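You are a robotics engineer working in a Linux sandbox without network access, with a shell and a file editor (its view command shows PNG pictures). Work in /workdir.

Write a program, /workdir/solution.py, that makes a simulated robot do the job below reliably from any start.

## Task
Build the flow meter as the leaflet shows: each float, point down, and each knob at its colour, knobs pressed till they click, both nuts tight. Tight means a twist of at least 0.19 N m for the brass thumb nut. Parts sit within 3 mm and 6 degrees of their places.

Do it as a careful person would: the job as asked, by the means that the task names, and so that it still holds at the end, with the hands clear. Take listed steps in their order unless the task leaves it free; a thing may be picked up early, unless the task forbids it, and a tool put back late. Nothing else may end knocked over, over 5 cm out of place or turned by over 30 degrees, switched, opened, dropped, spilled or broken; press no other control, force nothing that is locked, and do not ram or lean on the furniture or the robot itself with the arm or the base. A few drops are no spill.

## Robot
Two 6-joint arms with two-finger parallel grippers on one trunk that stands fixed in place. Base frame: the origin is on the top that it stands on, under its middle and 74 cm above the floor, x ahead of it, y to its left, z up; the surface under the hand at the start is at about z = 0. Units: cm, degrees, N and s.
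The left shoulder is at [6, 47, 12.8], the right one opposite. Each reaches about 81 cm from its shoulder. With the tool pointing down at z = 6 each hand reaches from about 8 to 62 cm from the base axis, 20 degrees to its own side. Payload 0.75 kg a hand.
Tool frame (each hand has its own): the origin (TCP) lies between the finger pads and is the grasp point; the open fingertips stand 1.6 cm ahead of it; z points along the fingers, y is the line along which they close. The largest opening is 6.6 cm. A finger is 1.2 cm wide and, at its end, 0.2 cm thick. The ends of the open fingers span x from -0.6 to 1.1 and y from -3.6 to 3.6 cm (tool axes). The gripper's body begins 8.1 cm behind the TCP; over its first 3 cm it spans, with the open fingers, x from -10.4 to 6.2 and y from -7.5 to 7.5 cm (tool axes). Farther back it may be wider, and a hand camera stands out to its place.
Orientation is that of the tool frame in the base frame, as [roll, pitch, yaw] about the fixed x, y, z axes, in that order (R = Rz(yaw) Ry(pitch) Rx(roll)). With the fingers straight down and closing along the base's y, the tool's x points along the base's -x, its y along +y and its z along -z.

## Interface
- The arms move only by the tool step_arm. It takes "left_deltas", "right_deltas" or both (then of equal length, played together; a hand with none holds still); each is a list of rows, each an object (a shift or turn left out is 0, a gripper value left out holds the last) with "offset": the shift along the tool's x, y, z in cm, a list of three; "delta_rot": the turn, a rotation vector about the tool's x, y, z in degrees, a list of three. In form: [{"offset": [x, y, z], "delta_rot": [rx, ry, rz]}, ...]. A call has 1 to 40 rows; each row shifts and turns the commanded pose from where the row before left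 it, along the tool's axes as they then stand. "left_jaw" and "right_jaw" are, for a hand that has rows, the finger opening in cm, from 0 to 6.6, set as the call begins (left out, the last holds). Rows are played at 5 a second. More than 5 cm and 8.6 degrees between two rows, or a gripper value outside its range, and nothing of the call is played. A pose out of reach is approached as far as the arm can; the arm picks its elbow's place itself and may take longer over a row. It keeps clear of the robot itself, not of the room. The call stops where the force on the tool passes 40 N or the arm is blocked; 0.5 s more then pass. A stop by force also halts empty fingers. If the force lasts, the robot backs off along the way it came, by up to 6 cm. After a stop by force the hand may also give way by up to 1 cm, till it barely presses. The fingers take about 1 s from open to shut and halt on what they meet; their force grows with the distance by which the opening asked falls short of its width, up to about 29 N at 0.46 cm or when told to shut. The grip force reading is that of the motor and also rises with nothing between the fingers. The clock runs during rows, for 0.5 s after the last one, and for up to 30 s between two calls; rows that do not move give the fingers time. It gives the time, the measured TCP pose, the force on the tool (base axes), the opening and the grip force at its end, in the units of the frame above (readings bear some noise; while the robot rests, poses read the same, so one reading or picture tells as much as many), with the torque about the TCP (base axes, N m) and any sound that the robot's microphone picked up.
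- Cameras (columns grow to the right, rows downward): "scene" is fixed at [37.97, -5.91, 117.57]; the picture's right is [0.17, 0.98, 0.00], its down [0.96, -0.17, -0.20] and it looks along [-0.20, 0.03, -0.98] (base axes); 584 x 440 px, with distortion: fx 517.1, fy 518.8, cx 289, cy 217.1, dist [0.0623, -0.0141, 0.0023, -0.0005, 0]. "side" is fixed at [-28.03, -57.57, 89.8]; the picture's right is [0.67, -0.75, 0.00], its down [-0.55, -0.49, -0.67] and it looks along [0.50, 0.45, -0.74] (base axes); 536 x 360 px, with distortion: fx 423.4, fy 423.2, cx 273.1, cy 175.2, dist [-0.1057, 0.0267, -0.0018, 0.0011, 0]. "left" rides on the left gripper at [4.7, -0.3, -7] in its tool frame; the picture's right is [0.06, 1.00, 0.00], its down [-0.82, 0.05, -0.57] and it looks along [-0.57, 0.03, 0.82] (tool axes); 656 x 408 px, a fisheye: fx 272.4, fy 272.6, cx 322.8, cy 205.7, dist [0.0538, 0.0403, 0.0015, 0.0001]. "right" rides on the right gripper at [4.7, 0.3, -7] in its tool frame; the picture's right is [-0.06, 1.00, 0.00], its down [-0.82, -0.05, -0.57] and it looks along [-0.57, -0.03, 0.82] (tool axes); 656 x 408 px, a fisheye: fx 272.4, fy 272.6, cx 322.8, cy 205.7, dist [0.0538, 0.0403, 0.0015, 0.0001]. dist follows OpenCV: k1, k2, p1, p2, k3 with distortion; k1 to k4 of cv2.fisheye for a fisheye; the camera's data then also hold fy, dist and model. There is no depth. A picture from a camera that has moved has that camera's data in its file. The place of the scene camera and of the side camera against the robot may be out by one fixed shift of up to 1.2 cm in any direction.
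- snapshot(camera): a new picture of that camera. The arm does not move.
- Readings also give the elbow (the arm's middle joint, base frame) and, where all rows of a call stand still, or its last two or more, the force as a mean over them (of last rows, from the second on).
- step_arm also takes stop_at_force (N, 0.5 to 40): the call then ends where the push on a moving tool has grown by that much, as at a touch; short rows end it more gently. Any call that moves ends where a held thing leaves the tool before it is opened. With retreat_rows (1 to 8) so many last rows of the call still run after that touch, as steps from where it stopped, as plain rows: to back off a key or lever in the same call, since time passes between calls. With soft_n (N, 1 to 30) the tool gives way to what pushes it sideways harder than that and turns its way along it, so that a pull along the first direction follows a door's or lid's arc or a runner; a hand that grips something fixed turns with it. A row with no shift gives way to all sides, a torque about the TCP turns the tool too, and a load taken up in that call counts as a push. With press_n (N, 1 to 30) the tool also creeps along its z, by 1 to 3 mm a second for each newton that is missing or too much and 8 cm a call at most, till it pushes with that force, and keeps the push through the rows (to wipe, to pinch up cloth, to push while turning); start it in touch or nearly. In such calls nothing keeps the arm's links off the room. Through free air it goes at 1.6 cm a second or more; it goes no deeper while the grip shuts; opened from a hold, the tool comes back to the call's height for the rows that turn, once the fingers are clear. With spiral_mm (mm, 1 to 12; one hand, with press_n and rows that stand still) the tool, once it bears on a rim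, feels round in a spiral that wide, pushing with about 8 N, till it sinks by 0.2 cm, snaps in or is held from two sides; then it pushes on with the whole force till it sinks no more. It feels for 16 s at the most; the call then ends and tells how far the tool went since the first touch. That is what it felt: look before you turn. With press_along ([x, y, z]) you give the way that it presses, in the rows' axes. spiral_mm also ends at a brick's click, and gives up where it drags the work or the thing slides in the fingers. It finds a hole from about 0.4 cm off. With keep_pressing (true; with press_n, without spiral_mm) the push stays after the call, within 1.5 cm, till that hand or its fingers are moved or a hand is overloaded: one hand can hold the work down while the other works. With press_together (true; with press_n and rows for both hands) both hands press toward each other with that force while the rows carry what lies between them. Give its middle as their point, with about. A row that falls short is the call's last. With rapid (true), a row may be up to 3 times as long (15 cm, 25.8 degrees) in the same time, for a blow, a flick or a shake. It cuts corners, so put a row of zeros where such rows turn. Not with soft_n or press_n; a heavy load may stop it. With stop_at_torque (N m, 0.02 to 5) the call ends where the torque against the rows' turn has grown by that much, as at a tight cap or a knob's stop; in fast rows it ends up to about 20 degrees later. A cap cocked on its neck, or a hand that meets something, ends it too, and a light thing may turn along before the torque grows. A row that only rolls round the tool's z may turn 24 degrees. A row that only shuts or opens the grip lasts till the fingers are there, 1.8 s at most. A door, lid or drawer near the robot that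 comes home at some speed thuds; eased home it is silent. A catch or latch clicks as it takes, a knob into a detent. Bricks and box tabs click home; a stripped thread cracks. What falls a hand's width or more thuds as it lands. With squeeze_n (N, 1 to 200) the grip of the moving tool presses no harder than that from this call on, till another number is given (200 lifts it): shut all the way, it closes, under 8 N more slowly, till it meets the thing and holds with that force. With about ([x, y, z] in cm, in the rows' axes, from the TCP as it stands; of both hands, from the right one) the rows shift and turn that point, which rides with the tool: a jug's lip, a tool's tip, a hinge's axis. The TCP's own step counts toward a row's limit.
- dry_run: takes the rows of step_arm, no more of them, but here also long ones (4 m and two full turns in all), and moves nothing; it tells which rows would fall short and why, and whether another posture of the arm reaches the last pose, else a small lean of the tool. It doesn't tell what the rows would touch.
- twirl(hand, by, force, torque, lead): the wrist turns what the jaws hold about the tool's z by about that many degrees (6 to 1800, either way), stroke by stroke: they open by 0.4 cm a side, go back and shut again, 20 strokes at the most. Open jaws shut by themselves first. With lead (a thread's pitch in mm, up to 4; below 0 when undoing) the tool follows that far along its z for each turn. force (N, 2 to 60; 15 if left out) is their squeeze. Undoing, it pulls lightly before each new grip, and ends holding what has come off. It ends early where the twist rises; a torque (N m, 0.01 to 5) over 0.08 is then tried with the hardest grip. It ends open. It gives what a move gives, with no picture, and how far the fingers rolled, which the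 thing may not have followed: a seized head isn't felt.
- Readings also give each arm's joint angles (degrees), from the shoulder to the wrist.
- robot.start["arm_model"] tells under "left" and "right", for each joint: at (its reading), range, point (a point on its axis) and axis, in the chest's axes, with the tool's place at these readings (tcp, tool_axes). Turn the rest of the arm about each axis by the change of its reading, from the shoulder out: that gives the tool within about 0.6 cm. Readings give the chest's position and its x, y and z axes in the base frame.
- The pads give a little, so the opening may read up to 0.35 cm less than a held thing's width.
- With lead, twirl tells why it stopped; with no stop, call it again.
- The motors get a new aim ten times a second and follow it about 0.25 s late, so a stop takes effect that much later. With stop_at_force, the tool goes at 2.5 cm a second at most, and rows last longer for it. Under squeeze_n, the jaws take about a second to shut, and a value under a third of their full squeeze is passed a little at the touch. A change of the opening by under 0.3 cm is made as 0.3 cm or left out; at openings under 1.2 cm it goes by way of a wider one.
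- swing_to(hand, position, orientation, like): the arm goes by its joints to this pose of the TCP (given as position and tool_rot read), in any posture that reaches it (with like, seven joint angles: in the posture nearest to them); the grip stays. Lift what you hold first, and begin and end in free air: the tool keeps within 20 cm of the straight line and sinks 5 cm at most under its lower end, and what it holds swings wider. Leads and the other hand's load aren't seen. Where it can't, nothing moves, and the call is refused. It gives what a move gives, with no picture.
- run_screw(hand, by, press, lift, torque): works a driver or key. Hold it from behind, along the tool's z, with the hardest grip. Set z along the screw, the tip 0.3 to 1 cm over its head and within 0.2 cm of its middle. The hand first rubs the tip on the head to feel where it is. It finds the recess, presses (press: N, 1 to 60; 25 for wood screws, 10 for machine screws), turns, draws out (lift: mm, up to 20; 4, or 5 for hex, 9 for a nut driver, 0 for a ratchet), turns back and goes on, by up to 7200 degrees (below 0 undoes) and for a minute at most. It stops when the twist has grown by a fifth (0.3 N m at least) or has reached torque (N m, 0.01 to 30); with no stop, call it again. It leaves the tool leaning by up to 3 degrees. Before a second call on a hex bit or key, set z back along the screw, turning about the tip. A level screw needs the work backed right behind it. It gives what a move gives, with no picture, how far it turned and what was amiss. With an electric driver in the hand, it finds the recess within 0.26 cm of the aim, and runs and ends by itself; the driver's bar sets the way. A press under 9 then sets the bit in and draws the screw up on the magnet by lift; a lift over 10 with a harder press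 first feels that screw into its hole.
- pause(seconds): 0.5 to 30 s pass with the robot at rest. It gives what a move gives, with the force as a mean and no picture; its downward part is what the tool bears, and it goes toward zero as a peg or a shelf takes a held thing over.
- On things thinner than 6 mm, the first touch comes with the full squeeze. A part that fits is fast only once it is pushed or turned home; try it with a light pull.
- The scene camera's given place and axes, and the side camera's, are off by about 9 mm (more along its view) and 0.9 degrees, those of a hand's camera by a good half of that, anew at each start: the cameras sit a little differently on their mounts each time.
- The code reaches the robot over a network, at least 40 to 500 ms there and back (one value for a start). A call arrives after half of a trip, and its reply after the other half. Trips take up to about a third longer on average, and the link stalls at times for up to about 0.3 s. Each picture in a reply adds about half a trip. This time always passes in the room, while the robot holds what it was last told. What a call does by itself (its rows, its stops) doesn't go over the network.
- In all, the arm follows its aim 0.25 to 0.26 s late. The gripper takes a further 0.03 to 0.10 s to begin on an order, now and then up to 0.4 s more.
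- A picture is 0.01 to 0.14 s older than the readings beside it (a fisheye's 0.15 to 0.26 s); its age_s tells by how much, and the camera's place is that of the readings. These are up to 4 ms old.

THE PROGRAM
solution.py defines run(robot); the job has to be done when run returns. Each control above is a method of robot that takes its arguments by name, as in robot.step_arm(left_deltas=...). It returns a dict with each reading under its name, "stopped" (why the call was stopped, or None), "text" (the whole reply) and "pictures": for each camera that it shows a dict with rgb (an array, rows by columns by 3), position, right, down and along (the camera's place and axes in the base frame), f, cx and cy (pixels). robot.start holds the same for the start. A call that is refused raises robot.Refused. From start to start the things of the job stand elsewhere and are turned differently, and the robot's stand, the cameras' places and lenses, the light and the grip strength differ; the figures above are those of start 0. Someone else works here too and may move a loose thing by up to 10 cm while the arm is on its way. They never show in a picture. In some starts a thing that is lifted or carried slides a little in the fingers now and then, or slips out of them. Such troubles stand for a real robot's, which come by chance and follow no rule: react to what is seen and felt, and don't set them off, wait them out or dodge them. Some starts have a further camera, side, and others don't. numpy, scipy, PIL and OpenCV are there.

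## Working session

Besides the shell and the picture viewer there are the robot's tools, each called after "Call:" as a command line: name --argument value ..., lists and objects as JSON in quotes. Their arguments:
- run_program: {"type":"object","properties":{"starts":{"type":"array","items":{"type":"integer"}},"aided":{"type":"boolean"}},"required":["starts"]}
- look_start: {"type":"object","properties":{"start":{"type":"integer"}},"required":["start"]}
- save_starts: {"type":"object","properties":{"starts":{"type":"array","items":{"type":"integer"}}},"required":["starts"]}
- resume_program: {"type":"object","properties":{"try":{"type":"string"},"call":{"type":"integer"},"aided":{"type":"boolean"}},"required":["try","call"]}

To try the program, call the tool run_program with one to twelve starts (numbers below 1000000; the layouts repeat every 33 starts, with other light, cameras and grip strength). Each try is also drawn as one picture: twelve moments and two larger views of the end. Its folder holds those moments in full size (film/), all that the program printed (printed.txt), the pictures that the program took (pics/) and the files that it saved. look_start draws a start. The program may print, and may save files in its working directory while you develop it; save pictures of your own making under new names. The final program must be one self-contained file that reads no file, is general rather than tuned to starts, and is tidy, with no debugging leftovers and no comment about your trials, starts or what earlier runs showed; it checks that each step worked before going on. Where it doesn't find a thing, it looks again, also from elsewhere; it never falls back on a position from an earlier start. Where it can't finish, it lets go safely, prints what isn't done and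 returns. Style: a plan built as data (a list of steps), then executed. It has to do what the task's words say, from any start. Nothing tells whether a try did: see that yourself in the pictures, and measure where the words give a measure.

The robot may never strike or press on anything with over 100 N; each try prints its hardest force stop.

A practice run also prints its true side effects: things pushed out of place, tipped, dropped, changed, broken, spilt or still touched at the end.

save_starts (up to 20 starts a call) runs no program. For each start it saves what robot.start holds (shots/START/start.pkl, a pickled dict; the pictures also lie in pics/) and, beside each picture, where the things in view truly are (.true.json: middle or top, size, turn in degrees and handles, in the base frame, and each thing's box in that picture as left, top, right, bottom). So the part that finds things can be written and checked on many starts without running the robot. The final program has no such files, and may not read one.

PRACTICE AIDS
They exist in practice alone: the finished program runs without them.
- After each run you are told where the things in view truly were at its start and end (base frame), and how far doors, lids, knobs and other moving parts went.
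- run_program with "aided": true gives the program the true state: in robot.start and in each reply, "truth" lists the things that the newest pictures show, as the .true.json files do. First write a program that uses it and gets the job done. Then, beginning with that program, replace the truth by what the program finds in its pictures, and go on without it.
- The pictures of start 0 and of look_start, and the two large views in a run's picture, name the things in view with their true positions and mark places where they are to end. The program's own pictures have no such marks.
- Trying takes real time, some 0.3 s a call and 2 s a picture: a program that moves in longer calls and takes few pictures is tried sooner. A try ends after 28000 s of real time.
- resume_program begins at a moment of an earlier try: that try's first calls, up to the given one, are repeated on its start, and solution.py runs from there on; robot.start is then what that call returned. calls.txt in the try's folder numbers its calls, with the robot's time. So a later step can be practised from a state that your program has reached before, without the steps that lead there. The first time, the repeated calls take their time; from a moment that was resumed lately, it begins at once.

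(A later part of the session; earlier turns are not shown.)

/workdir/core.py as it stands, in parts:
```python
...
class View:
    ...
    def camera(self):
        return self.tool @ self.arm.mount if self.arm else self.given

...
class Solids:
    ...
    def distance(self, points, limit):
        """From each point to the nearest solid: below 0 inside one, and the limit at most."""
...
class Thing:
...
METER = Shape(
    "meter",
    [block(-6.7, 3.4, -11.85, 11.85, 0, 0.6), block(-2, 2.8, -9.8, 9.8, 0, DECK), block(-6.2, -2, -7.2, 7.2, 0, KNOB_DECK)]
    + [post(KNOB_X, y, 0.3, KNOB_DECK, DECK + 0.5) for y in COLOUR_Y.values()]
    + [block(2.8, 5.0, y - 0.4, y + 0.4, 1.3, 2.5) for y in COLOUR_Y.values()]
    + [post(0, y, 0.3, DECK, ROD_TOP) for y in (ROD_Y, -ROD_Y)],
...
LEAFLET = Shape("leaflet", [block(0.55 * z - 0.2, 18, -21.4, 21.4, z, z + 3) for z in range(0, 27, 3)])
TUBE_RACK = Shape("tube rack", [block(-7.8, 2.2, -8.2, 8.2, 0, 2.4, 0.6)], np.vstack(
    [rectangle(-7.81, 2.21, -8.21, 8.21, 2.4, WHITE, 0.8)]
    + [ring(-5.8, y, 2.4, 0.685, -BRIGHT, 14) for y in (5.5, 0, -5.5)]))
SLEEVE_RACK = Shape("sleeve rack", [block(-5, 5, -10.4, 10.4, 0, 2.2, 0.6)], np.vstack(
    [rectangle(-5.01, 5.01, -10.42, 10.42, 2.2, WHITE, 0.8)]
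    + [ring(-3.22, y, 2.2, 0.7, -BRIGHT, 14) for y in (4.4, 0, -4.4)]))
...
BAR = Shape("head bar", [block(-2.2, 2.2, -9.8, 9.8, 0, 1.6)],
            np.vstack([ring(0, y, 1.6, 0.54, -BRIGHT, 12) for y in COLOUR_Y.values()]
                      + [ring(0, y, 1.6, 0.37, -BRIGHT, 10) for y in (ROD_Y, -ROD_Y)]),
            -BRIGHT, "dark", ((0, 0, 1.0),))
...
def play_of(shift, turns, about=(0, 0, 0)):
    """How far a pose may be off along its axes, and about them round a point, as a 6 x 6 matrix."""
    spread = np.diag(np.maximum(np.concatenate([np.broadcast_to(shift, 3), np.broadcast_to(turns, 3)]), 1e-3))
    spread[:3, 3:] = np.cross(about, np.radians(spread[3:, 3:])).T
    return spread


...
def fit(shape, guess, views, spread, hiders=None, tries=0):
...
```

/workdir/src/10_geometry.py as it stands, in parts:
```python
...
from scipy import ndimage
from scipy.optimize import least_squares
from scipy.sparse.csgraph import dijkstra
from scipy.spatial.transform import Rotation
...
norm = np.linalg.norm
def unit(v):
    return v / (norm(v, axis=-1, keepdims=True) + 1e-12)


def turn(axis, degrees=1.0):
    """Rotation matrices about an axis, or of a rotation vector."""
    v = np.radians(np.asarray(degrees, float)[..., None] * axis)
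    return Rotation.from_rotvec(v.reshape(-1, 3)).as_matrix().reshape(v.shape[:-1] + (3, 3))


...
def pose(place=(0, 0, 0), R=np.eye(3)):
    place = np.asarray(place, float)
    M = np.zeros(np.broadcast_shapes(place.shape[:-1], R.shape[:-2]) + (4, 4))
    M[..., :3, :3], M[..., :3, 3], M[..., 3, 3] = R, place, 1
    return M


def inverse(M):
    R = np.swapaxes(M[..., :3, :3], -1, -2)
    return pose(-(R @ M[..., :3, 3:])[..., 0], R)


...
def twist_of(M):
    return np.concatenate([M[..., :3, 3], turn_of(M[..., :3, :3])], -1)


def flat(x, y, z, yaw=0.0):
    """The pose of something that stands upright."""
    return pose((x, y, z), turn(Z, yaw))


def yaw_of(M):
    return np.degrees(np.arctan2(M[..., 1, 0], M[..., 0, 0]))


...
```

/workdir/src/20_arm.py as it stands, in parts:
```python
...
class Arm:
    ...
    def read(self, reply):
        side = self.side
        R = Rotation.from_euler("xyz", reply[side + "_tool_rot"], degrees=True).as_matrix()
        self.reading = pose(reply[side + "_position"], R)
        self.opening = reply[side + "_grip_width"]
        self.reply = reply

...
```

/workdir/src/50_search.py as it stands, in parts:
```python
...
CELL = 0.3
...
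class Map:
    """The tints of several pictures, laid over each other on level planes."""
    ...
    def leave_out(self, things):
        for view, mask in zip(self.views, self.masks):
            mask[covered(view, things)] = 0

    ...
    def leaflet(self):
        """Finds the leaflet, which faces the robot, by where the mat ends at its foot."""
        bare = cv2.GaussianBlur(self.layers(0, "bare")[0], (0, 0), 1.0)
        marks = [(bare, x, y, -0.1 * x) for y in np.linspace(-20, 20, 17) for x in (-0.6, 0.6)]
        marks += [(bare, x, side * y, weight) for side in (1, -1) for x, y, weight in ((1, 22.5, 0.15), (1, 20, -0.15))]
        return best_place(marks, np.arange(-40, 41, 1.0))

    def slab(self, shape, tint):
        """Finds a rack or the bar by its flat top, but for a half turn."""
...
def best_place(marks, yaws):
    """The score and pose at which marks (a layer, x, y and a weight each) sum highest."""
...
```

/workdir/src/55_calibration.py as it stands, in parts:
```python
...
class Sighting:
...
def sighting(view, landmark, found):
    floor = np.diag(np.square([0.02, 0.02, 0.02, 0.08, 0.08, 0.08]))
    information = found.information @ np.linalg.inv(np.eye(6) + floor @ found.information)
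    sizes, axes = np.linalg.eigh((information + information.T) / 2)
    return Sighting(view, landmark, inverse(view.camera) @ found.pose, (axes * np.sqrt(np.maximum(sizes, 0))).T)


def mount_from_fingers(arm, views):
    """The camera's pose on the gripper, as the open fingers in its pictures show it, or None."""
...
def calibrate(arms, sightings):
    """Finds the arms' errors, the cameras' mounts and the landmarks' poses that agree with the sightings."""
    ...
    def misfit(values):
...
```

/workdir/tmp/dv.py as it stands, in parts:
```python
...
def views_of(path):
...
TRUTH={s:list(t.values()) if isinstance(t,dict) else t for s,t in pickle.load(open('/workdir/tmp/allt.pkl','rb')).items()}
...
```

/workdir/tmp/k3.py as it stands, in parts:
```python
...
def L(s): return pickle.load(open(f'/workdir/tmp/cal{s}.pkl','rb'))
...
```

```bash
cd /workdir; cat src/45_fit.py src/50_search.py src/55_calibration.py src/60_bench.py src/65_survey.py
```

```text
# ---------------------------------------------------------------- fitting edges to pictures

@dataclass
class Fit:
    pose: np.ndarray
    information: np.ndarray
    support: float
    count: float

    @property
    def score(self):
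        """Above 0 where the edges that were found outweigh those that were missed."""
        return self.count * (1.7 - 0.7 / max(self.support, 0.05))


def play_of(shift, turns, about=(0, 0, 0)):
    """How far a pose may be off along its axes, and about them round a point, as a 6 x 6 matrix."""
    spread = np.diag(np.maximum(np.concatenate([np.broadcast_to(shift, 3), np.broadcast_to(turns, 3)]), 1e-3))
    spread[:3, 3:] = np.cross(about, np.radians(spread[3:, 3:])).T
    return spread


def visible_edges(shape, where, view, hiders=None):
    to_camera = inverse(view.camera) @ where
    edges = shape.outline(inverse(to_camera)[:3, 3])
    points = apply(to_camera, edges[:, :3])
    keep = view.within(view.pixels(points)) & (points[:, 2] > 0)
    edges, points = edges[keep], points[keep]
    if view.arm and shape is not FINGERS:
        edges = edges[~view.behind_fingers(points, 0.03)]
    if hiders is not None:
        edges = edges[~hidden(hiders, apply(where, edges[:, :3]), view.camera[:3, 3], 0.05)]
    return edges


def edge_pixels(edges, to_camera, view):
    """The samples' pixels, and the outward normals of their edges in the picture."""
    uv, ahead, out = (view.pixels(apply(to_camera, edges[:, :3] + 0.01 * step))
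                      for step in (0, edges[:, 3:6], edges[:, 6:9]))
    normal = unit(ahead - uv)[:, ::-1] * [-1, 1]
    return uv, normal * np.sign((normal * (out - uv)).sum(1))[:, None]


def contrast(inside_less_outside, paint):
    any_kind = ~paint.any(-1)
    return np.where(any_kind, 0.6 * norm(inside_less_outside, axis=-1), (inside_less_outside * paint).sum(-1))


def find_edges(view, uv, normal, paint, reach):
    """How far along each normal an edge lies, and a weight for its strength."""
    steps = np.arange(-reach - 2, reach + 2.01, 0.25)
    image = view.rgb.astype(np.float32)
    colours = sum(sample(image, (uv + k * normal[:, ::-1] * [-1, 1])[:, None] + steps[:, None] * normal[:, None],
                         cv2.INTER_CUBIC) for k in (-1, 0, 1)) / 3
    slope = contrast(-4 * ndimage.gaussian_filter1d(colours, 2.6, axis=1, order=1, mode="nearest"), paint[:, None])
    before, here, after, steps = slope[:, :-2], slope[:, 1:-1], slope[:, 2:], steps[1:-1]
    peak = (here > before) & (here >= after) & (here > 0) & (np.abs(steps) <= reach)
    best = np.where(peak, np.sqrt(np.abs(here)) * np.exp(-0.5 * (steps / reach)**2), -1).argmax(1)
    a, b, c, found = (values[np.arange(len(uv)), best] for values in (before, here, after, peak))
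    offset = steps[best] + np.where(found, 0.125 * (a - c) / np.minimum(a - 2 * b + c, -1e-9), 0)
    grain = np.sqrt(np.where(paint.any(1), (paint @ view.grain * paint).sum(1), 0.36 * view.grain.trace()))
    return offset, found * np.clip((b - 2 * grain - 0.7) / (3 * grain + 2), 0, 1)


def refine(shape, start, sights, guess, spread, reaches):
    """Moves a pose till its edges lie on those of the pictures; sights pairs each view with its edges."""
    where, prior = start, np.linalg.inv(spread @ spread.T)
    for reach in reaches:
        slopes, offsets, strengths = [], [], []
        for view, camera, edges in sights:
            to_camera = inverse(camera) @ where
            uv, normal = edge_pixels(edges, to_camera, view)
            offset, strength = find_edges(view, uv, normal, edges[:, 9:], reach)
            moved = view.pixels(apply(to_camera, edges[:, None, :3] + 1e-3 * np.eye(3))) - uv[:, None]
            slope = 1e3 * (moved * normal[:, None]).sum(-1)
            slopes.append(np.hstack([slope, np.radians(np.cross(edges[:, :3], slope))]))
            offsets.append(offset)
            strengths.append(strength * view.within(uv))
        J, offset, strength = np.vstack(slopes), np.concatenate(offsets), np.concatenate(strengths)
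        astray, step = twist_of(inverse(guess) @ where), np.zeros(6)
        for width in (0.8, 0.6, 0.45, 0.4, 0.4):
            weight = strength / (1 + ((offset - J @ step) / (width * reach))**2)**2
            information = J.T @ (J * weight[:, None])
            step = np.linalg.solve(information + prior, J.T @ (weight * offset) - prior @ astray)
        where = where @ twist(step)
    return Fit(where, information, weight.mean(), weight.sum())


def likely_poses(sights, guess, spread, tries):
    """Poses round the guess, those first whose edges have the most contrast in the pictures."""
    steps = np.random.default_rng(0).normal(0, 1, (tries, 6))
    steps[0] = 0
    poses = guess @ twist(steps @ spread.T)
    scores = np.zeros(tries)
    for view, camera, edges in sights:
        edges = edges[::len(edges) // 90 + 1]
        normal = edge_pixels(edges, inverse(camera) @ guess, view)[1]
        uv = view.pixels(apply(inverse(camera) @ poses, edges[:, :3]))
        image = cv2.GaussianBlur(view.rgb.astype(np.float32), (0, 0), 1.0)
        step = contrast(sample(image, uv - 1.8 * normal) - sample(image, uv + 1.8 * normal), edges[:, 9:])
        scores += (np.tanh(np.maximum(step, 0) / 30) * view.within(uv)).sum(1)
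    return poses[np.argsort(-scores)]


def fit(shape, guess, views, spread, hiders=None, tries=0):
    """The pose of a thing, known beforehand within a spread (see play_of)."""
    def sights_at(where):
        sights = [(view, view.camera, visible_edges(shape, where, view, hiders)) for view in views]
        return [sight for sight in sights if len(sight[2]) > 3]

    unseen = Fit(guess, np.zeros((6, 6)), 0.0, 0.0)
    sights = sights_at(guess)
    if not sights:
        return unseen
    starts = [guess, *likely_poses(sights, guess, spread, tries)[:3]] if tries else [guess]
    best = max((refine(shape, start, sights, guess, spread, (5, 3, 2)) for start in starts), key=lambda f: f.count)
    sights = sights_at(best.pose)
    return refine(shape, best.pose, sights, guess, spread, (2.5, 1.6, 1.6)) if sights else unseen


# ---------------------------------------------------------------- searching the table

CELL = 0.3
CELL_X, CELL_Y = np.arange(-8, 62, CELL), np.arange(-64, 64, CELL)
HUES = {"red": (0.9, -0.12), "yellow": (0.18, -1.05), "blue": (-0.47, 0.51)}


def table_cells(z, stride=1):
    return np.stack(np.meshgrid(CELL_X[::stride], CELL_Y[::stride], [z], indexing="ij"), -1)[:, :, 0]


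def sight_mask(view):
    """The pixels that show the room rather than the arm's own fingers."""
    height, width = view.rgb.shape[:2]
    mask = np.uint8(view.within(np.stack(np.meshgrid(np.arange(width), np.arange(height)), -1)))
    if view.arm:
        levels = np.arange(FINGERTIP + 0.15, -7.5, -0.35)
        low, high, inner, outer = finger_section(levels)
        for side in (1, -1):
            corners = [np.stack([x, side * (view.opening / 2 + y), levels], -1)
                       for x in (low - 0.1, high + 0.1) for y in (inner - 0.1, outer + 0.1)]
            uv = view.pixels(apply(inverse(view.arm.mount), np.stack(corners, 1)))
            for a, b in zip(uv, uv[1:]):
                cv2.fillConvexPoly(mask, cv2.convexHull(np.vstack([a, b]).astype(np.int32)), 0)
    return mask


def covered(view, things):
    """The pixels that these things may fill."""
    mask = np.zeros(view.rgb.shape[:2], np.uint8)
    steps = np.stack(grid((-1, 0, 1), (-1, -0.5, 0, 0.5, 1), (-1, 1)), -1)
    for thing in things:
        for solid in np.array(thing.shape.solids):
            points = apply(inverse(view.camera) @ thing.pose, solid[:3] + steps * (solid[3:6] + 0.2))
            points = points[unit(points)[:, 2] > -0.1]
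            if len(points) > 2:
                cv2.fillConvexPoly(mask, cv2.convexHull(view.pixels(points).astype(np.int32)), 1)
    return mask > 0


def tints(view, mask):
    """Maps from 0 to 255 of how red, yellow, blue, light, dark and bare the pixels are, judged against the mat."""
    logs = np.log(cv2.GaussianBlur(view.rgb.astype(np.float32), (0, 0), 0.6) + 4)
    colours = np.dstack([logs[..., 0] - logs[..., 1], logs[..., 2] - logs[..., 1], logs[..., 1]])
    uv = view.project(table_cells(0, 4))
    mat = sample(colours, uv)[(sample(mask, uv, cv2.INTER_NEAREST) > 0) & view.within(uv)]
    mat = mat[mat[:, 2] > np.percentile(mat[:, 2], 15)]
    green = -mat[:, 0] - mat[:, 1]
    a, b, light = np.moveaxis(colours - np.median(mat[green > np.percentile(green, 55)], 0), -1, 0)
    maps = {}
    for colour, (u, v) in HUES.items():
        along, across = (a - 0.17) * u + (b - 0.12) * v, np.abs((a - 0.17) * v - (b - 0.12) * u)
        maps[colour] = np.clip((along - across) / (u * u + v * v) / 0.35, 0, 1) * (light > -1.7)
    greyish = np.clip((a + 0.5 * b) / 0.1 - 0.5, 0, 1)
    maps["light"] = greyish * np.clip(2.2 - np.hypot(a - 0.19, b - 0.06) / 0.09, 0, 1) * np.clip(light / 0.25 + 1.8, 0, 1)
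    maps["dark"] = np.clip((-light - 0.3) / 0.2, 0, 1) * np.clip(3 - np.hypot(a - 0.17, b - 0.12) / 0.08, 0, 1)
    maps["bare"] = np.clip(2 - np.hypot(a, 0.6 * b) / 0.06, 0, 1)
    return {name: np.uint8(255 * values) for name, values in maps.items()}


class Map:
    """The tints of several pictures, laid over each other on level planes."""

    def __init__(self, views):
        self.views = views
        self.masks = [sight_mask(view) for view in views]
        self.tints = [tints(view, mask) for view, mask in zip(views, self.masks)]

    def leave_out(self, things):
        for view, mask in zip(self.views, self.masks):
            mask[covered(view, things)] = 0

    def layers(self, z, *names):
        totals, weights = 0.0, 0.01
        for view, maps, mask in zip(self.views, self.tints, self.masks):
            points = apply(inverse(view.camera), table_cells(z)).astype(np.float32)
            uv = view.pixels(points)
            weight = sample(mask, uv, cv2.INTER_NEAREST) * (view.camera[2, 3] / norm(points, axis=-1))**4
            totals, weights = totals + weight * np.array([sample(maps[name], uv) for name in names]), weights + weight
        return (totals / weights / 255).astype(np.float32)

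    def meter(self):
        """Finds the meter by its six coloured rings."""
        r = CELL * np.hypot(*np.mgrid[-8:9, -8:9])
        band, around = np.exp(-((r - 1.3) / 0.25)**2), (r > 1.9) & (r < 2.3)
        kernel = band / band.sum() - around / around.sum()
        marks = [(np.sqrt(np.clip(cv2.filter2D(layer, -1, kernel), 0, 0.5)), x, y, 1 / 4.2)
                 for x, z in ((0, DECK), (KNOB_X, KNOB_DECK))
                 for layer, y in zip(self.layers(z, *COLOUR_Y), COLOUR_Y.values())]
        return best_place(marks, np.arange(-180, 180, 3))

    def leaflet(self):
        """Finds the leaflet, which faces the robot, by where the mat ends at its foot."""
        bare = cv2.GaussianBlur(self.layers(0, "bare")[0], (0, 0), 1.0)
        marks = [(bare, x, y, -0.1 * x) for y in np.linspace(-20, 20, 17) for x in (-0.6, 0.6)]
        marks += [(bare, x, side * y, weight) for side in (1, -1) for x, y, weight in ((1, 22.5, 0.15), (1, 20, -0.15))]
        return best_place(marks, np.arange(-40, 41, 1.0))

    def slab(self, shape, tint):
        """Finds a rack or the bar by its flat top, but for a half turn."""
        x, y, _, half_x, half_y = shape.solids[0][:5]
        top = cv2.GaussianBlur(self.layers(shape.height, tint)[0], (0, 0), 1.5)
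        rim = rectangle(-half_x, half_x, -half_y, half_y, 0, ANY, spacing=2.8)
        marks = [(top, *(edge[:2] + out * edge[6:8]), weight / len(rim))
                 for edge in rim for out, weight in ((-0.7, 1.0), (0.9, -0.7))]
        score, middle = best_place(marks, np.arange(-90, 90, 3))
        return score, [middle @ flat(0, 0, 0, yaw) @ pose((-x, -y, 0)) for yaw in (0, 180)]

    def blobs(self, names, count):
        """For each tint, the places of its strongest small patches."""
        found = {}
        for name, layer in zip(names, self.layers(1.3, *names)):
            patch = cv2.GaussianBlur(layer, (0, 0), 1.6) - 0.8 * cv2.GaussianBlur(layer, (0, 0), 7)
            i, j = np.nonzero((patch == ndimage.maximum_filter(patch, 9)) & (patch > 0.1))
            found[name] = [np.array([CELL_X[i[k]], CELL_Y[j[k]], 0]) for k in np.argsort(-patch[i, j])[:count]]
        return found


def best_place(marks, yaws):
    """The score and pose at which marks (a layer, x, y and a weight each) sum highest."""
    best, pad = (-np.inf, None), 90
    padded = {id(layer): np.pad(layer, pad) for layer, *_ in marks}
    for yaw in yaws:
        R = turn(Z, yaw)[:2, :2]
        total = np.zeros((len(CELL_X), len(CELL_Y)), np.float32)
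        for layer, x, y, weight in marks:
            i, j = np.rint(R @ (x, y) / CELL).astype(int) + pad
            total += np.float32(weight) * padded[id(layer)][i:i + len(CELL_X), j:j + len(CELL_Y)]
        i, j = np.unravel_index(total.argmax(), total.shape)
        if total[i, j] > best[0]:
            best = float(total[i, j]), flat(CELL_X[i], CELL_Y[j], 0, yaw)
    return best


# ---------------------------------------------------------------- calibration

# Of the joints' readings, the camera's mount and the shoulder's place.
LIKELY_ERRORS = np.array([[3.0] * 6, [0.7] * 6, [0.4, 0.4, 0.2, 0.2, 0.2, 0.01]])


@dataclass
class Sighting:
    """A landmark's pose in a camera's frame, with weights that tell how well each direction is known."""
    view: View
    landmark: Thing
    pose: np.ndarray
    weights: np.ndarray


def sighting(view, landmark, found):
    floor = np.diag(np.square([0.02, 0.02, 0.02, 0.08, 0.08, 0.08]))
    information = found.information @ np.linalg.inv(np.eye(6) + floor @ found.information)
    sizes, axes = np.linalg.eigh((information + information.T) / 2)
    return Sighting(view, landmark, inverse(view.camera) @ found.pose, (axes * np.sqrt(np.maximum(sizes, 0))).T)


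def mount_from_fingers(arm, views):
    """The camera's pose on the gripper, as the open fingers in its pictures show it, or None."""
    still = [copy.copy(view) for view in views]
    for view in still:
        view.read_joints = views[0].read_joints
    found = fit(FINGERS, still[0].tool, still, play_of(0.45, 0.6), tries=6000)
    return inverse(found.pose) @ still[0].camera if found.support > 0.45 else None


def calibrate(arms, sightings):
    """Finds the arms' errors, the cameras' mounts and the landmarks' poses that agree with the sightings."""
    landmarks = list(dict.fromkeys(s.landmark for s in sightings))
    groups = [[s for s in sightings if s.view.arm is arm] for arm in arms]

    def adopt(values):
        hands, places = values[:18 * len(arms)].reshape(-1, 3, 6), values[18 * len(arms):].reshape(-1, 4)
        for arm, (offsets, mount, foot) in zip(arms, hands):
            arm.offsets, arm.mount = offsets, arm.given_mount @ twist(mount)
            arm.misplaced = pose(arm.shoulder) @ twist(foot) @ pose(-arm.shoulder)
        for thing, place in zip(landmarks, places):
            thing.pose = flat(*place)
        return hands, places

    def misfit(values):
        hands, places = adopt(values)
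        terms = [places[:, 2] / 0.06, (hands / LIKELY_ERRORS).ravel()]
        for arm, group in zip(arms, groups):
            if arm.seen_mount is not None:
                terms.append(twist_of(inverse(arm.seen_mount) @ arm.mount) / [0.08, 0.08, 0.08, 0.4, 0.4, 0.4])
            if group:
                cameras = arm.tool_at(np.array([s.view.read_joints for s in group]) + arm.offsets) @ arm.mount
                seen = cameras @ np.array([s.pose for s in group])
                astray = twist_of(inverse(seen) @ np.array([s.landmark.pose for s in group]))
                terms.append((np.array([s.weights for s in group]) @ astray[..., None]).ravel())
        return np.concatenate(terms)

    start = [[*arm.offsets, *twist_of(inverse(arm.given_mount) @ arm.mount),
              *twist_of(pose(-arm.shoulder) @ arm.misplaced @ pose(arm.shoulder))] for arm in arms]
    start += [[*thing.pose[:3, 3], yaw_of(thing.pose)] for thing in landmarks]
    rough = least_squares(misfit, np.concatenate(start), loss="soft_l1", f_scale=2.0, max_nfev=20)
    adopt(least_squares(misfit, rough.x, loss="cauchy", f_scale=2.5, max_nfev=10).x)
    return misfit(least_squares(misfit, rough.x, loss="cauchy", f_scale=2.5, max_nfev=10).x)


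# ---------------------------------------------------------------- the bench

def robot_solids(arms):
    """The table, the camera's pole and the arms' feet."""
    solids = [block(-60, 120, -120, 120, -20, 0), post(0, 0, 5.8, 0, 7), post(0, 0, 3.8, 0, 20), post(0, 0, 2.6, 0, 90)]
    for x, y, _ in (arm.shoulder for arm in arms):
        solids += [post(x, y, 11.2, 0, 2.5), post(x, y, 6.5, 0, 17), block(x - 20, x - 6, y - 5.5, y + 5.5, 0, 8)]
    return Shape("robot", solids)


UNEXPLORED = [Thing(Shape("parts", [block(12, 60, -40, 40, 0, 16.5)]), pose()),
              Thing(Shape("leaflet", [block(0, 10, -35, 40, 0, 36)]), pose((43, 0, 0), turn(Y, 20)))]


class Bench:
    """The two arms, and what is known of the things round them."""

    def __init__(self, robot):
        self.robot = robot
        self.arms = [Arm(robot, side) for side in ("left", "right")]
        self.fixed = Thing(robot_solids(self.arms), pose())
        self.things = list(UNEXPLORED)
        self.meter = None

    def other(self, arm):
        return self.arms[1 - self.arms.index(arm)]

    def look(self, arm):
        arm.rest()
        return View(self.robot.snapshot(camera=arm.side)["pictures"][arm.side], arm)

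    def solids(self, *left_out):
        """All that stands on the table."""
        return solids_of([thing for thing in self.things if thing.state != "held" and thing not in left_out])

    def space(self, arm, balls, left_out=(), idle=None):
        """The arm's room; idle gives the other arm's joint angles, if not those that it has now."""
        other = self.other(arm)
        middles, radii = arm_balls(other, other.joints if idle is None else idle, COARSE_HAND)
        bulk = Thing(Shape("arm", [post(x, y, r, z - r, z + r) for (x, y, z), r in zip(middles, radii)]), pose())
        standing = [thing for thing in self.things if thing.state != "held" and thing not in left_out]
        return Space(arm, solids_of([self.fixed, bulk, *standing]), balls)

    def travel(self, arm, goal, jaw=None):
        """Takes the arm, with what it holds, to these joint angles by a free way."""
        balls = hand_balls(arm.opening)
        if jaw is not None:
            balls = np.vstack([balls, hand_balls(jaw)])
        if arm.load:
            balls = np.vstack([balls, filling(arm.load.thing.shape, arm.load.pose)])
        arm.follow(self.space(arm, balls).route(arm.joints, goal), jaw, eased=True)

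    def park(self, arm):
        if np.abs(arm.joints - parked(arm)).max() > 4:
            self.travel(arm, parked(arm), WIDE_OPEN)


def overhead(arm, inward, radius, height):
    """Joint angles that hold the tool upright at a bearing and distance from the shoulder."""
    bearing = -inward * arm.outward
    place = arm.shoulder * [1, 1, 0] + radius * turn(Z, bearing) @ X + height * Z
    return arm.joints_for(pose(place, downward(bearing)))


def parked(arm):
    return overhead(arm, -10, 24, 26)


# ---------------------------------------------------------------- the survey

SURVEY = ((5, 22), (5, 36), (35, 36), (35, 22), (65, 22), (60, 38), (85, 33), (95, 22))


def sweep(bench, arm):
    """Pictures of the arm's side of the table."""
    views = []
    for inward, radius in SURVEY:
        bench.travel(arm, overhead(arm, inward, radius, 23), WIDE_OPEN)
        views.append(bench.look(arm))
    return views


def postures_round(bench, arm, place, count):
    """Joint angles, as unlike each other as may be, at which the hand's camera looks at a place."""
    yaw, lean, far = grid(np.arange(-150, 151, 15.0), np.arange(-20, 41, 10.0), [23.0, 27.0])
    axes = downward(yaw, lean)
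    ahead = arm.mount[:3, 3] + far[:, None] * [-0.21, 0, 0.98]
    options = arm.joints_for(pose(place - (axes @ ahead[..., None])[..., 0], axes))
    options = options[(arm.leeway(options) > 3) & (np.abs(options[:, 3]) < 45)]
    options = options[bench.space(arm, hand_balls(WIDE_OPEN)).clearance(options) > 2]
    if not len(options):
        return []
    scaled = options * [2, 1, 1, 1, 1, 0.4]
    chosen = [norm(scaled - np.median(scaled, 0), axis=1).argmin()]
    while len(chosen) < count:
        chosen.append(norm(scaled[:, None] - scaled[chosen], axis=-1).min(1).argmax())
    return sorted(options[chosen], key=lambda q: q[5])
```

```bash
cd /workdir; cat build.py devlib.py tmp/dv.py tmp/fake.py tmp/k2.py tmp/k3.py tmp/k4.py tmp/gather2.py tmp/plot.py tmp/mont.py; ls runs; df -h . | tail -1
```

```text
import glob,sys
src=''.join(open(f).read() for f in sorted(glob.glob('/workdir/src/*.py')))
open('/workdir/core.py','w').write(src)
if 'final' in sys.argv: open('/workdir/solution.py','w').write(src)
"""dev only: records all robot calls so that a run can be looked into afterwards"""
import pickle, traceback, sys, time, numpy as np
class Recorder:
    def __init__(s,robot):
        s._r=robot; s.start=robot.start; s.Refused=robot.Refused; s.n=0; s._f=open('calls.pkl','wb'); pickle.dump(robot.start,s._f); s.last=robot.start
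    def __getattr__(s,name):
        def call(**kw):
            s.n+=1
            try: r=getattr(s._r,name)(**kw)
            except s.Refused as e: pickle.dump((name,kw,str(e)),s._f); s._f.flush(); raise
            pickle.dump((name,kw,r),s._f); s._f.flush(); s.last=r; return r
        return call
    def __reduce__(s): return (type(None),())
def load(path):
    f=open(path+'/calls.pkl','rb'); st=pickle.load(f); out=[]
    while True:
        try: out.append(pickle.load(f))
        except (EOFError,pickle.UnpicklingError): return st,out
class Replay:
    class Refused(Exception): pass
    class End(BaseException): pass
    def __init__(s,path,stop=None): s.start,s.calls=load(path); s.n=0; s.stop=stop or len(s.calls); s.last=s.start
    def __getattr__(s,name):
        def call(**kw):
            if s.n>=s.stop: raise s.End()
            nm,k,r=s.calls[s.n]; s.n+=1
            if nm!=name: raise s.End(f'diverged at {s.n}: {name} for {nm}')
            if isinstance(r,str): raise s.Refused(r)
            s.last=r; return r
        return call
    def __reduce__(s): return (type(None),())
def guarded(f,*a):
    try: return f(*a)
    except Exception:
        t=traceback.format_exc(); open('error.txt','w').write(t); print('CRASH',' | '.join(l.strip() for l in t.splitlines()[-7:] if not set(l.strip())<=set('^~ ')))
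import sys,pickle,time; sys.path.insert(0,'/workdir'); sys.path.insert(0,'/workdir/tmp')
from core import *
import core
from devlib import *
from plot import *
np.set_printoptions(precision=2,suppress=True,linewidth=220)
class St:
    def __init__(s,st): s.start=st
def views_of(path):
    st,calls=load(path); A={h:Arm(St(st),h) for h in('left','right')}; V=[]
    for i,(n,kw,r) in enumerate(calls):
        if isinstance(r,str): continue
        if n=='snapshot':
            c=kw['camera']; v=View(r['pictures'][c],A.get(c)); v.call=i+1; v.truth=r.get('truth'); V.append(v)
        elif 'left_position' in r:
            for a in A.values(): a.read(r)
    return st,A,V
def show(view,items,sc=2,crop=None,hiders=None,gamma=1,label=''):
    im=cv2.resize(np.uint8(255*(view.rgb[:,:,::-1]/255)**gamma),None,fx=sc,fy=sc,interpolation=cv2.INTER_CUBIC); allu=[]
    for (sh,wh),col in zip(items,[(255,0,255),(0,255,255),(255,255,0)]*20):
        e=visible_edges(sh,wh,view,hiders); uv=view.project(apply(wh,e[:,:3])); allu+=list(uv)
        for u in uv: cv2.circle(im,tuple(np.round(((u+.5)*sc-.5)*8).astype(int)),7,col,-1,cv2.LINE_AA,3)
    if crop:
        c=np.mean(allu,0) if allu else np.array(view.rgb.shape[1::-1])/2
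        im=cv2.getRectSubPix(im,(int(crop[0]*sc),int(crop[1]*sc)),tuple(np.round(c*sc).tolist()))
    cv2.putText(im,label,(3,14),0,.5,(0,255,255)); return im
TRUTH={s:list(t.values()) if isinstance(t,dict) else t for s,t in pickle.load(open('/workdir/tmp/allt.pkl','rb')).items()}
def shape_fit(model,p,obs,sp,rounds=4,reaches=(4,2.5,1.6,1.6,1.6,1.6,1.6,1.6),own=True,verbose=True):
    """obs: list of groups [prior pose, spread, pose, [(view, world->cam matrix)...]]; model(p,view)->Shape"""
    p=np.array(p,float); p0=p.copy(); n=len(p)
    for rd in range(rounds):
        H=np.diag(1/np.square(sp)); g=H@(p0-p); keep=[]; rs=[]; ws=[]
        for o in obs:
            JJ=[];rr=[];ww=[]
            for v,C in o[3]:
                tc=C@o[2]; eye=inverse(tc)[:3,3]
                def ed(q):
                    s=model(q,v); return s.edges if s.profile is None else np.vstack([s.edges,s.silhouette(eye)])
                E=ed(p); vis=model(p,v).outline(eye); m=(np.abs(E[:,None,:3]-vis[None,:,:3]).sum(-1)<1e-9).any(1)
                P=apply(tc,E[:,:3]); m&=v.within(v.pixels(P))&(P[:,2]>0)
                if own: m&=~v.behind_fingers(P,0.08)
                if len(o)>4 and o[4] is not None: m&=~hidden(o[4],apply(o[2],E[:,:3]),inverse(C)[:3,3],0.05)
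                if m.sum()<5: continue
                e=E[m]; uv,nm=edge_pixels(e,tc,v); off,stg=find_edges(v,uv,nm,e[:,9:],reaches[rd])
                sl=1e3*((v.pixels(apply(tc,e[:,None,:3]+1e-3*np.eye(3)))-uv[:,None])*nm[:,None]).sum(-1)
                Jp=[]
                for i in range(n):
                    E2=ed(p+1e-5*np.eye(n)[i]); Jp.append(((E2[m,:3]-e[:,:3])*sl).sum(1)/1e-5 if len(E2)==len(E) else np.zeros(len(e)))
                JJ.append(np.c_[sl,np.radians(np.cross(e[:,:3],sl)),np.array(Jp).T]); rr.append(off); ww.append(stg/(1+(off/(.5*reaches[rd]))**2)**2)
            if not JJ: continue
            J=np.vstack(JJ); r=np.concatenate(rr); w=np.concatenate(ww); rs.append(r); ws.append(w); N=J.T@(J*w[:,None]); b=J.T@(w*r)
            Pr=np.diag(1/np.square(np.maximum(o[1],1e-4))); A=N[:6,:6]+Pr; bb=b[:6]-Pr@twist_of(inverse(o[0])@o[2]); B=N[:6,6:]
            H=H+N[6:,6:]-B.T@np.linalg.solve(A,B); g=g+b[6:]-B.T@np.linalg.solve(A,bb); keep.append((o,A,B,bb))
        d=np.linalg.solve(H,g); p=p+d
        for o,A,B,bb in keep: o[2]=o[2]@twist(np.linalg.solve(A,bb-B@d))
        r=np.concatenate(rs); w=np.concatenate(ws)
    if verbose: print('rms',np.sqrt((w*r*r).sum()/w.sum()).round(3),'support',w.mean().round(2),'\np ',p.round(3).tolist(),'\nsd',(.3*np.sqrt(np.diag(np.linalg.inv(H)))).round(3).tolist())
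    return p
def old_views(path):
    st,log=pickle.load(open(path+'/log.pkl','rb')); A={h:Arm(St(st),h) for h in('left','right')}; V=[]
    for l in log:
        if l[0]=='pic': A[l[1]].read(l[3]); V.append(View(l[2],A[l[1]]))
    return st,A,V
from dv import *
class Fake:
    class Refused(Exception): pass
    def __init__(s,k=0):
        s.start=pickle.load(open(f'/workdir/shots/{k}/start.pkl','rb')); s.r={k:v for k,v in s.start.items() if k!='pictures'}; s.r.update(stopped=None,text=''); s.n=0
        s.P={h:pose(s.r[h+'_position'],Rotation.from_euler('xyz',s.r[h+'_tool_rot'],degrees=True).as_matrix()) for h in('left','right')}
    def step_arm(s,**k):
        s.n+=1
        for h in s.P:
            rows=k.get(h+'_deltas',[]); assert len(rows)<=40
            for r in rows:
                assert norm(r['offset'])<5 and norm(r['delta_rot'])<8.6; s.P[h]=s.P[h]@twist(np.r_[r['offset'],r['delta_rot']])
            s.r[h+'_position']=s.P[h][:3,3].tolist(); s.r[h+'_tool_rot']=Rotation.from_matrix(s.P[h][:3,:3]).as_euler('xyz',degrees=True).tolist()
            if h+'_jaw' in k: s.r[h+'_grip_width']=k[h+'_jaw']
        return dict(s.r)
    def snapshot(s,camera): return {'pictures':{camera:s.start['pictures'][camera]}}
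    def dry_run(s,**k): return {'text':'every row is in reach'}
    def pause(s,**k): return dict(s.r)
from dv import *
SS=(0,3,4,8,13,19,28,29)
def T(s,n): return [t for t in TRUTH[s] if n in t['name']]
def calib(s,run='012'):
    st,A,V=views_of(f'runs/{run}_start{s}'); arms=list(A.values()); t=time.time()
    F=[v for v in V if not v.arm]; H={a:[v for v in V if v.arm is a] for a in arms}
    M=max((Map([v]).meter() for v in F),key=lambda x:x[0])[1]; meter=Thing(METER,M); S=[]; txt=''
    for a in arms:
        a.seen_mount=mount_from_fingers(a,H[a][:8:2])
        if a.seen_mount is not None: a.mount=a.seen_mount
        for v in H[a][8:]:
            f=fit(METER,Map([v]).meter()[1],[v],play_of((.4,.4,1.2),2.5),tries=1000)
            if f.support>.5: S.append(sighting(v,meter,f))
    r=calibrate(arms,S); print(s,len(S),'cost %.2f'%((r**2).sum()/2/len(S)),meter.pose[:3,3],'t %.1f'%(time.time()-t))
    return st,arms,H,F,meter,S
if __name__=='__main__':
    for s in SS: pickle.dump(calib(s),open(f'tmp/cal{s}.pkl','wb'))
from dv import *
def L(s): return pickle.load(open(f'/workdir/tmp/cal{s}.pkl','rb'))
def mosaic(V,z=0,cell=.16):
    P=np.stack(np.meshgrid(np.arange(-8,62,cell),np.arange(-64,64,cell),[z],indexing='ij'),-1)[:,:,0]; tot=0; W=1e-4
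    for v in V:
        p=apply(inverse(v.camera),P); uv=v.pixels(p); w=sample(sight_mask(v),uv,cv2.INTER_NEAREST)*(v.camera[2,3]/norm(p,axis=-1))**8
        tot=tot+w[...,None]*sample(v.rgb,uv); W=W+w
    return np.uint8(tot/W[...,None])[:,:,::-1].copy()
if __name__=='__main__':
    ims=[]
    for s in (0,8,19,29):
        st,arms,H,F,meter,S=L(s); im=mosaic([v for a in arms for v in H[a]])
        for t in TRUTH[s]: cv2.circle(im,(int((t['centre'][1]+64)/.16),int((t['centre'][0]+8)/.16)),2,(255,0,255),-1)
        ims.append(im)
    sheet(ims,2,'tmp/a.png')
from k3 import *
from k2 import T,SS
for s in SS:
    st,arms,H,F,meter,S=L(s); t0=time.time(); V=[v for a in arms for v in H[a]]; m=Map(V); sc,lf=m.leaflet(); print(s,'leaflet %.2f'%sc,lf[:2,3],yaw_of(lf).round(),end=' ')
    m.leave_out([meter,Thing(LEAFLET,lf)])
    t=T(s,'tube'); A=flat(*np.mean([x['centre'][:2] for x in t],0),0,t[0]['yaw']+90); t=T(s,'sleeve'); B=flat(*np.mean([x['centre'][:2] for x in t],0),0,t[0]['yaw']+90); t=T(s,'bar')[0]; C=flat(*t['centre'][:2],0,t['yaw']+90)
    for sh,ti,P in((SLEEVE_RACK,'light',B),(TUBE_RACK,'light',A),(BAR,'dark',C)):
        sc,W=m.slab(sh,ti); e=min((twist_of(inverse(P)@w)[[0,1,5]] for w in W),key=norm); print('| %.2f'%sc,e,end=' ')
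    print('%.1f s'%(time.time()-t0))
import sys,pickle; sys.path.insert(0,'/workdir')
from core import *
from devlib import *
def main(robot):
    b=Bench(robot)
    for a in sorted(b.arms,key=lambda a:-abs(a.pose[1,3])): b.park(a)
    V=[View(robot.snapshot(camera=c)['pictures'][c]) for c in ('scene','side') if c in robot.start['pictures']]
    sc,M=max((Plan([v]).meter() for v in V),key=lambda x:x[0]); print(round(sc,2),M[:2,3])
    for a in b.arms:
        sweep(b,a)
        for q in postures_round(b,a,apply(M,[-1.5,0,DECK]),7): b.travel(a,q); b.look(a)
        b.park(a)
def run(robot): guarded(main,Recorder(robot))
import numpy as np, cv2
def plot(series,W=520,H=300,title='',xl=None,yl=None):
    im=np.full((H,W,3),255,np.uint8); xs=np.concatenate([s[0] for s in series]); ys=np.concatenate([s[1] for s in series])
    x0,x1=xl or (xs.min(),xs.max()); y0,y1=yl or (ys.min(),ys.max())
    f=lambda x,y:(int(35+(x-x0)/(x1-x0+1e-9)*(W-45)),int(H-18-(y-y0)/(y1-y0+1e-9)*(H-38)))
    for v in np.linspace(y0,y1,7): cv2.line(im,f(x0,v),f(x1,v),(225,)*3); cv2.putText(im,'%.2f'%v,(0,f(x0,v)[1]),0,.33,(0,0,0))
    for v in np.linspace(x0,x1,7): cv2.line(im,f(v,y0),f(v,y1),(225,)*3); cv2.putText(im,'%.2f'%v,(f(v,y0)[0]-14,H-3),0,.33,(0,0,0))
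    for s,c in zip(series,[(200,0,0),(0,0,220),(0,150,0),(200,0,200),(0,140,200),(90,90,90)]*9):
        p=[f(a,b) for a,b in zip(*s)]
        for a,b in zip(p,p[1:]): cv2.line(im,a,b,c,1,cv2.LINE_AA)
        for a in p: cv2.circle(im,a,2,c,-1)
    cv2.putText(im,title,(40,13),0,.45,(0,0,0)); return im
def sheet(ims,cols,out):
    ims=list(ims); H=max(i.shape[0] for i in ims); W=max(i.shape[1] for i in ims)
    ims=[cv2.copyMakeBorder(i,0,H-i.shape[0],0,W-i.shape[1],0) for i in ims]
    while len(ims)%cols: ims.append(np.zeros_like(ims[0]))
    cv2.imwrite(out,np.vstack([np.hstack(ims[i:i+cols]) for i in range(0,len(ims),cols)]))
import cv2, sys, numpy as np
# usage: mont.py out cols scale files...
out=sys.argv[1]; cols=int(sys.argv[2]); sc=float(sys.argv[3]); fs=sys.argv[4:]
ims=[]
for f in fs:
    crop=None
    if ':' in f:
        f,c=f.split(':'); crop=list(map(int,c.split(',')))
    im=cv2.imread(f)
    if crop: im=im[crop[1]:crop[3],crop[0]:crop[2]]
    im=cv2.resize(im,None,fx=sc,fy=sc,interpolation=cv2.INTER_CUBIC if sc>1 else cv2.INTER_AREA)
    cv2.putText(im,f.split('/')[-1][:-4],(3,14),0,0.5,(0,255,255),1)
    ims.append(im)
H=max(i.shape[0] for i in ims); W=max(i.shape[1] for i in ims)
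ims=[cv2.copyMakeBorder(i,0,H-i.shape[0],0,W-i.shape[1],0) for i in ims]
while len(ims)%cols: ims.append(np.zeros_like(ims[0]))
cv2.imwrite(out,np.vstack([np.hstack(ims[i:i+cols]) for i in range(0,len(ims),cols)]))
003_start31
004_start0
005_start0
006_start0
007_start0
007_start1
007_start2
007_start3
008_start0
008_start1
009_start1
010_start0
010_start13
010_start23
010_start28
010_start3
010_start4
011_start0
011_start1
011_start2
012_start0
012_start13
012_start19
012_start28
012_start29
012_start3
012_start4
012_start8
/dev/vda        252G  2.7G   79G   4% /
```

View /workdir/start0/pics/000_scene.png

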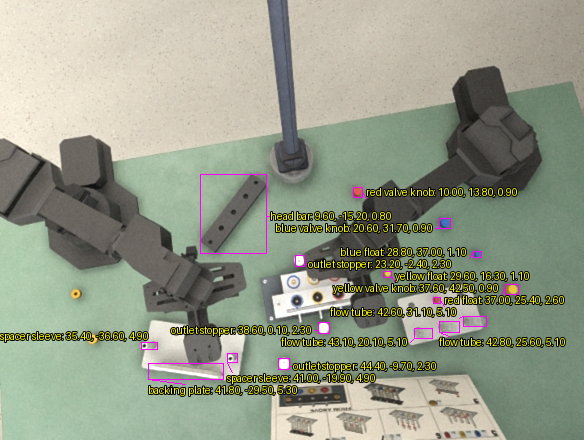

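```bash
cd /workdir; python3 - <<'E'
import re
p='src/55_calibration.py'; s=open(p).read()
a=s.index('    rough = least_squares')
s=s[:a]+'''    values = np.concatenate(start)
    for width in (300, 100, 30, 10, 5, 3, 3, 3):
        here = misfit(values)
        slopes = np.array([misfit(values + 1e-4 * step) - here for step in np.eye(len(values))]).T / 1e-4
        weights = 1 / np.hypot(1, here / width)
        values -= np.linalg.lstsq(slopes * weights[:, None], here * weights, rcond=None)[0]
    return np.mean(np.minimum(np.abs(misfit(values)), 5))
'''
open(p,'w').write(s)
p='src/10_geometry.py'; s=open(p).read(); s=s.replace('from scipy.optimize import least_squares\n',''); open(p,'w').write(s)
p='src/50_search.py'; s=open(p).read()
a=s.index('def best_place')
s=s[:a]+'''def peaks(scores, apart, count):
    """The cells of the highest scores that are each the highest within a distance."""
    i, j = np.nonzero(scores == ndimage.maximum_filter(scores, 2 * int(apart / CELL) + 1))
    return [(i[k], j[k]) for k in np.argsort(-scores[i, j])[:count]]


def best_places(marks, yaws, count=1):
    """The poses at which marks (a layer, x, y and a weight each) sum highest."""
    size, pad = (len(CELL_X), len(CELL_Y)), 90
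    padded = {id(layer): np.pad(layer, pad, mode="edge") for layer, *_ in marks}
    scores, turns = np.full(size, -np.inf), np.zeros(size)
    for yaw in yaws:
        R = turn(Z, yaw)[:2, :2]
        total = np.zeros(size, np.float32)
        for layer, x, y, weight in marks:
            i, j = np.rint(R @ (x, y) / CELL).astype(int) + pad
            total += np.float32(weight) * padded[id(layer)][i:i + size[0], j:j + size[1]]
        turns[total > scores] = yaw
        scores = np.maximum(scores, total)
    return [flat(CELL_X[i], CELL_Y[j], 0, turns[i, j]) for i, j in peaks(scores, 3, count)]
'''
s=s.replace("return best_place(marks, np.arange(-180, 180, 3))","return best_places(marks, np.arange(-180, 180, 3))[0]")
s=s.replace("return best_place(marks, np.arange(-40, 41, 1.0))","return best_places(marks, np.arange(-40, 41, 1.0))[0]")
s=s.replace('''        score, middle = best_place(marks, np.arange(-90, 90, 3))
        return score, [middle @ flat(0, 0, 0, yaw) @ pose((-x, -y, 0)) for yaw in (0, 180)]''','''        return [middle @ flat(0, 0, 0, yaw) @ pose((-x, -y, 0))
                for middle in best_places(marks, np.arange(-90, 90, 3), 3) for yaw in (0, 180)]''')
s=s.replace('"""Finds a rack or the bar by its flat top, but for a half turn."""','"""The likeliest poses of a rack or the bar, going by its flat top."""')
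s=s.replace('''            i, j = np.nonzero((patch == ndimage.maximum_filter(patch, 9)) & (patch > 0.1))
            found[name] = [np.array([CELL_X[i[k]], CELL_Y[j[k]], 0]) for k in np.argsort(-patch[i, j])[:count]]''','''            found[name] = [np.array([CELL_X[i], CELL_Y[j], 0]) for i, j in peaks(patch, 1.2, count) if patch[i, j] > 0.1]''')
open(p,'w').write(s)
E
python3 build.py
cat > tmp/k2.py <<'E'
from dv import *
SS=(0,3,4,8,13,19,28,29)
def T(s,n): return [t for t in TRUTH[s] if n in t['name']]
def calib(s,run='012'):
    st,A,V=views_of(f'runs/{run}_start{s}'); arms=list(A.values()); t=time.time()
    F=[v for v in V if not v.arm]; H={a:[v for v in V if v.arm is a] for a in arms}
    M=Map(F[:1]).meter(); meter=Thing(METER,M); S=[]; txt=''
    for a in arms:
        a.seen_mount=mount_from_fingers(a,H[a][:8:2])
        if a.seen_mount is not None: a.mount=a.seen_mount
        for v in H[a][8:]:
            f=fit(METER,Map([v]).meter(),[v],play_of((.4,.4,1.2),2.5),tries=1000)
            if f.support>.5: S.append(sighting(v,meter,f))
    t1=time.time(); r=calibrate(arms,S); print(s,len(S),'cost %.2f'%r,meter.pose[:3,3],'t %.1f %.1f'%(t1-t,time.time()-t1))
    return st,arms,H,F,meter,S
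if __name__=='__main__':
    for s in SS: pickle.dump(calib(s),open(f'tmp/cal{s}.pkl','wb'))
E
cat > tmp/k4.py <<'E'
from k3 import *
from k2 import T,SS
def nearest(V,P,n): 
    return sorted(V,key=lambda v:norm(v.camera[:3,3]-P)*(2-unit(P-v.camera[:3,3])@v.camera[:3,2])**2)[:n]
for s in SS:
    st,arms,H,F,meter,S=L(s); t0=time.time(); V=[v for a in arms for v in H[a]]; m=Map(V); lf=m.leaflet(); print(s,'leaflet',lf[:2,3],yaw_of(lf).round(),end=' ')
    m.leave_out([meter,Thing(LEAFLET,lf)])
    t=T(s,'tube'); A=flat(*np.mean([x['centre'][:2] for x in t],0),0,t[0]['yaw']+90); t=T(s,'sleeve'); B=flat(*np.mean([x['centre'][:2] for x in t],0),0,t[0]['yaw']+90); t=T(s,'bar')[0]; C=flat(*t['centre'][:2],0,t['yaw']+90)
    for sh,ti,P in((SLEEVE_RACK,'light',B),(TUBE_RACK,'light',A),(BAR,'dark',C)):
        W=m.slab(sh,ti); fs=[fit(sh,w,nearest(V,w[:3,3],3),play_of((.6,.6,.05),(.1,.1,3)),tries=600) for w in W]
        f=max(fs,key=lambda f:f.support); print('|',np.array([f.support for f in fs]),twist_of(inverse(P)@f.pose)[[0,1,5]],end=' ')
    print('%.1f s'%(time.time()-t0))
E
python3 tmp/k2.py; python3 tmp/k4.py
```

```text
0 14 cost 0.30 [32.51 -0.12 -0.01] t 5.7 0.3
3 14 cost 0.44 [31.82 -0.14 -0.01] t 5.6 0.2
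4 14 cost 0.32 [31.72 -0.17 -0.01] t 5.3 0.3
8 14 cost 0.36 [21.45  0.13  0.  ] t 5.2 0.3
13 14 cost 0.36 [26.78  5.03 -0.01] t 4.6 0.2
19 14 cost 0.40 [31.31  9.92 -0.01] t 4.4 0.2
28 14 cost 0.32 [32.08 -0.04 -0.01] t 5.1 0.2
29 14 cost 0.30 [32.06 14.62 -0.01] t 5.2 0.3
0 leaflet [51.7  7.7] -7.0 | [0.54 0.36 0.38 0.4  0.4  0.42] [ 0.56 -0.01  0.08] | [0.81 0.58 0.26 0.28 0.2  0.21] [ 0.69 -0.25 -0.89] | [0.45 0.45 0.07 0.07 0.1  0.1 ] [-0.38  0.57 -0.67] 5.4 s
3 leaflet [53.2 -0.1] -5.0 | [0.5  0.33 0.25 0.25 0.26 0.28] [-0.24 -0.16 -0.19] | [0.48 0.38 0.21 0.25 0.16 0.17] [-0.15 -0.16  0.65] | [0.47 0.47 0.05 0.05 0.07 0.06] [  -0.25    0.03 -179.84] 5.8 s
4 leaflet [ 48.7 -10. ] -14.0 | [0.64 0.44 0.28 0.3  0.33 0.34] [-0.27 -0.13  0.58] | [0.74 0.54 0.29 0.35 0.29 0.33] [-0.25 -0.21  0.01] | [0.61 0.61 0.11 0.11 0.09 0.1 ] [   0.39    0.02 -179.47] 5.6 s
8 leaflet [40.  -5.2] -4.0 | [0.47 0.32 0.26 0.28 0.26 0.28] [-0.12  0.18  0.27] | [0.47 0.44 0.34 0.25 0.19 0.22] [-0.42  0.23  0.79] | [0.35 0.35 0.13 0.13 0.1  0.11] [  0.17   0.05 179.89] 5.4 s
13 leaflet [42.7 -7.6] 0.0 | [0.52 0.39 0.26 0.31 0.28 0.31] [-0.02 -0.01 -0.15] | [0.71 0.46 0.29 0.31 0.18 0.25] [-0.3   0.03  0.17] | [0.59 0.59 0.09 0.1  0.1  0.1 ] [   0.03    0.01 -179.94] 6.0 s
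19 leaflet [48.4  6.8] 7.0 | [0.57 0.36 0.32 0.38 0.39 0.36] [-0.65  0.11 -0.09] | [0.75 0.57 0.22 0.26 0.27 0.31] [-0.77 -0.16 -0.1 ] | [0.53 0.53 0.08 0.08 0.12 0.12] [0.57 0.47 0.41] 5.9 s
28 leaflet [51.4 -3.1] 6.0 | [0.54 0.36 0.35 0.36 0.32 0.34] [-0.11 -0.04 -0.56] | [0.68 0.5  0.34 0.27 0.23 0.28] [ 0.23 -0.04 -0.72] | [0.5  0.5  0.08 0.08 0.15 0.15] [-0.2   0.14 -0.27] 5.7 s
29 leaflet [49. 26.] -7.0 | [0.61 0.45 0.38 0.39 0.37 0.37] [-0.34 -0.58 -1.44] | [0.82 0.56 0.29 0.33 0.26 0.28] [ 0.48 -0.63 -0.9 ] | [0.58 0.58 0.1  0.1  0.09 0.09] [-0.23  0.12 -0.66] 5.5 s
```

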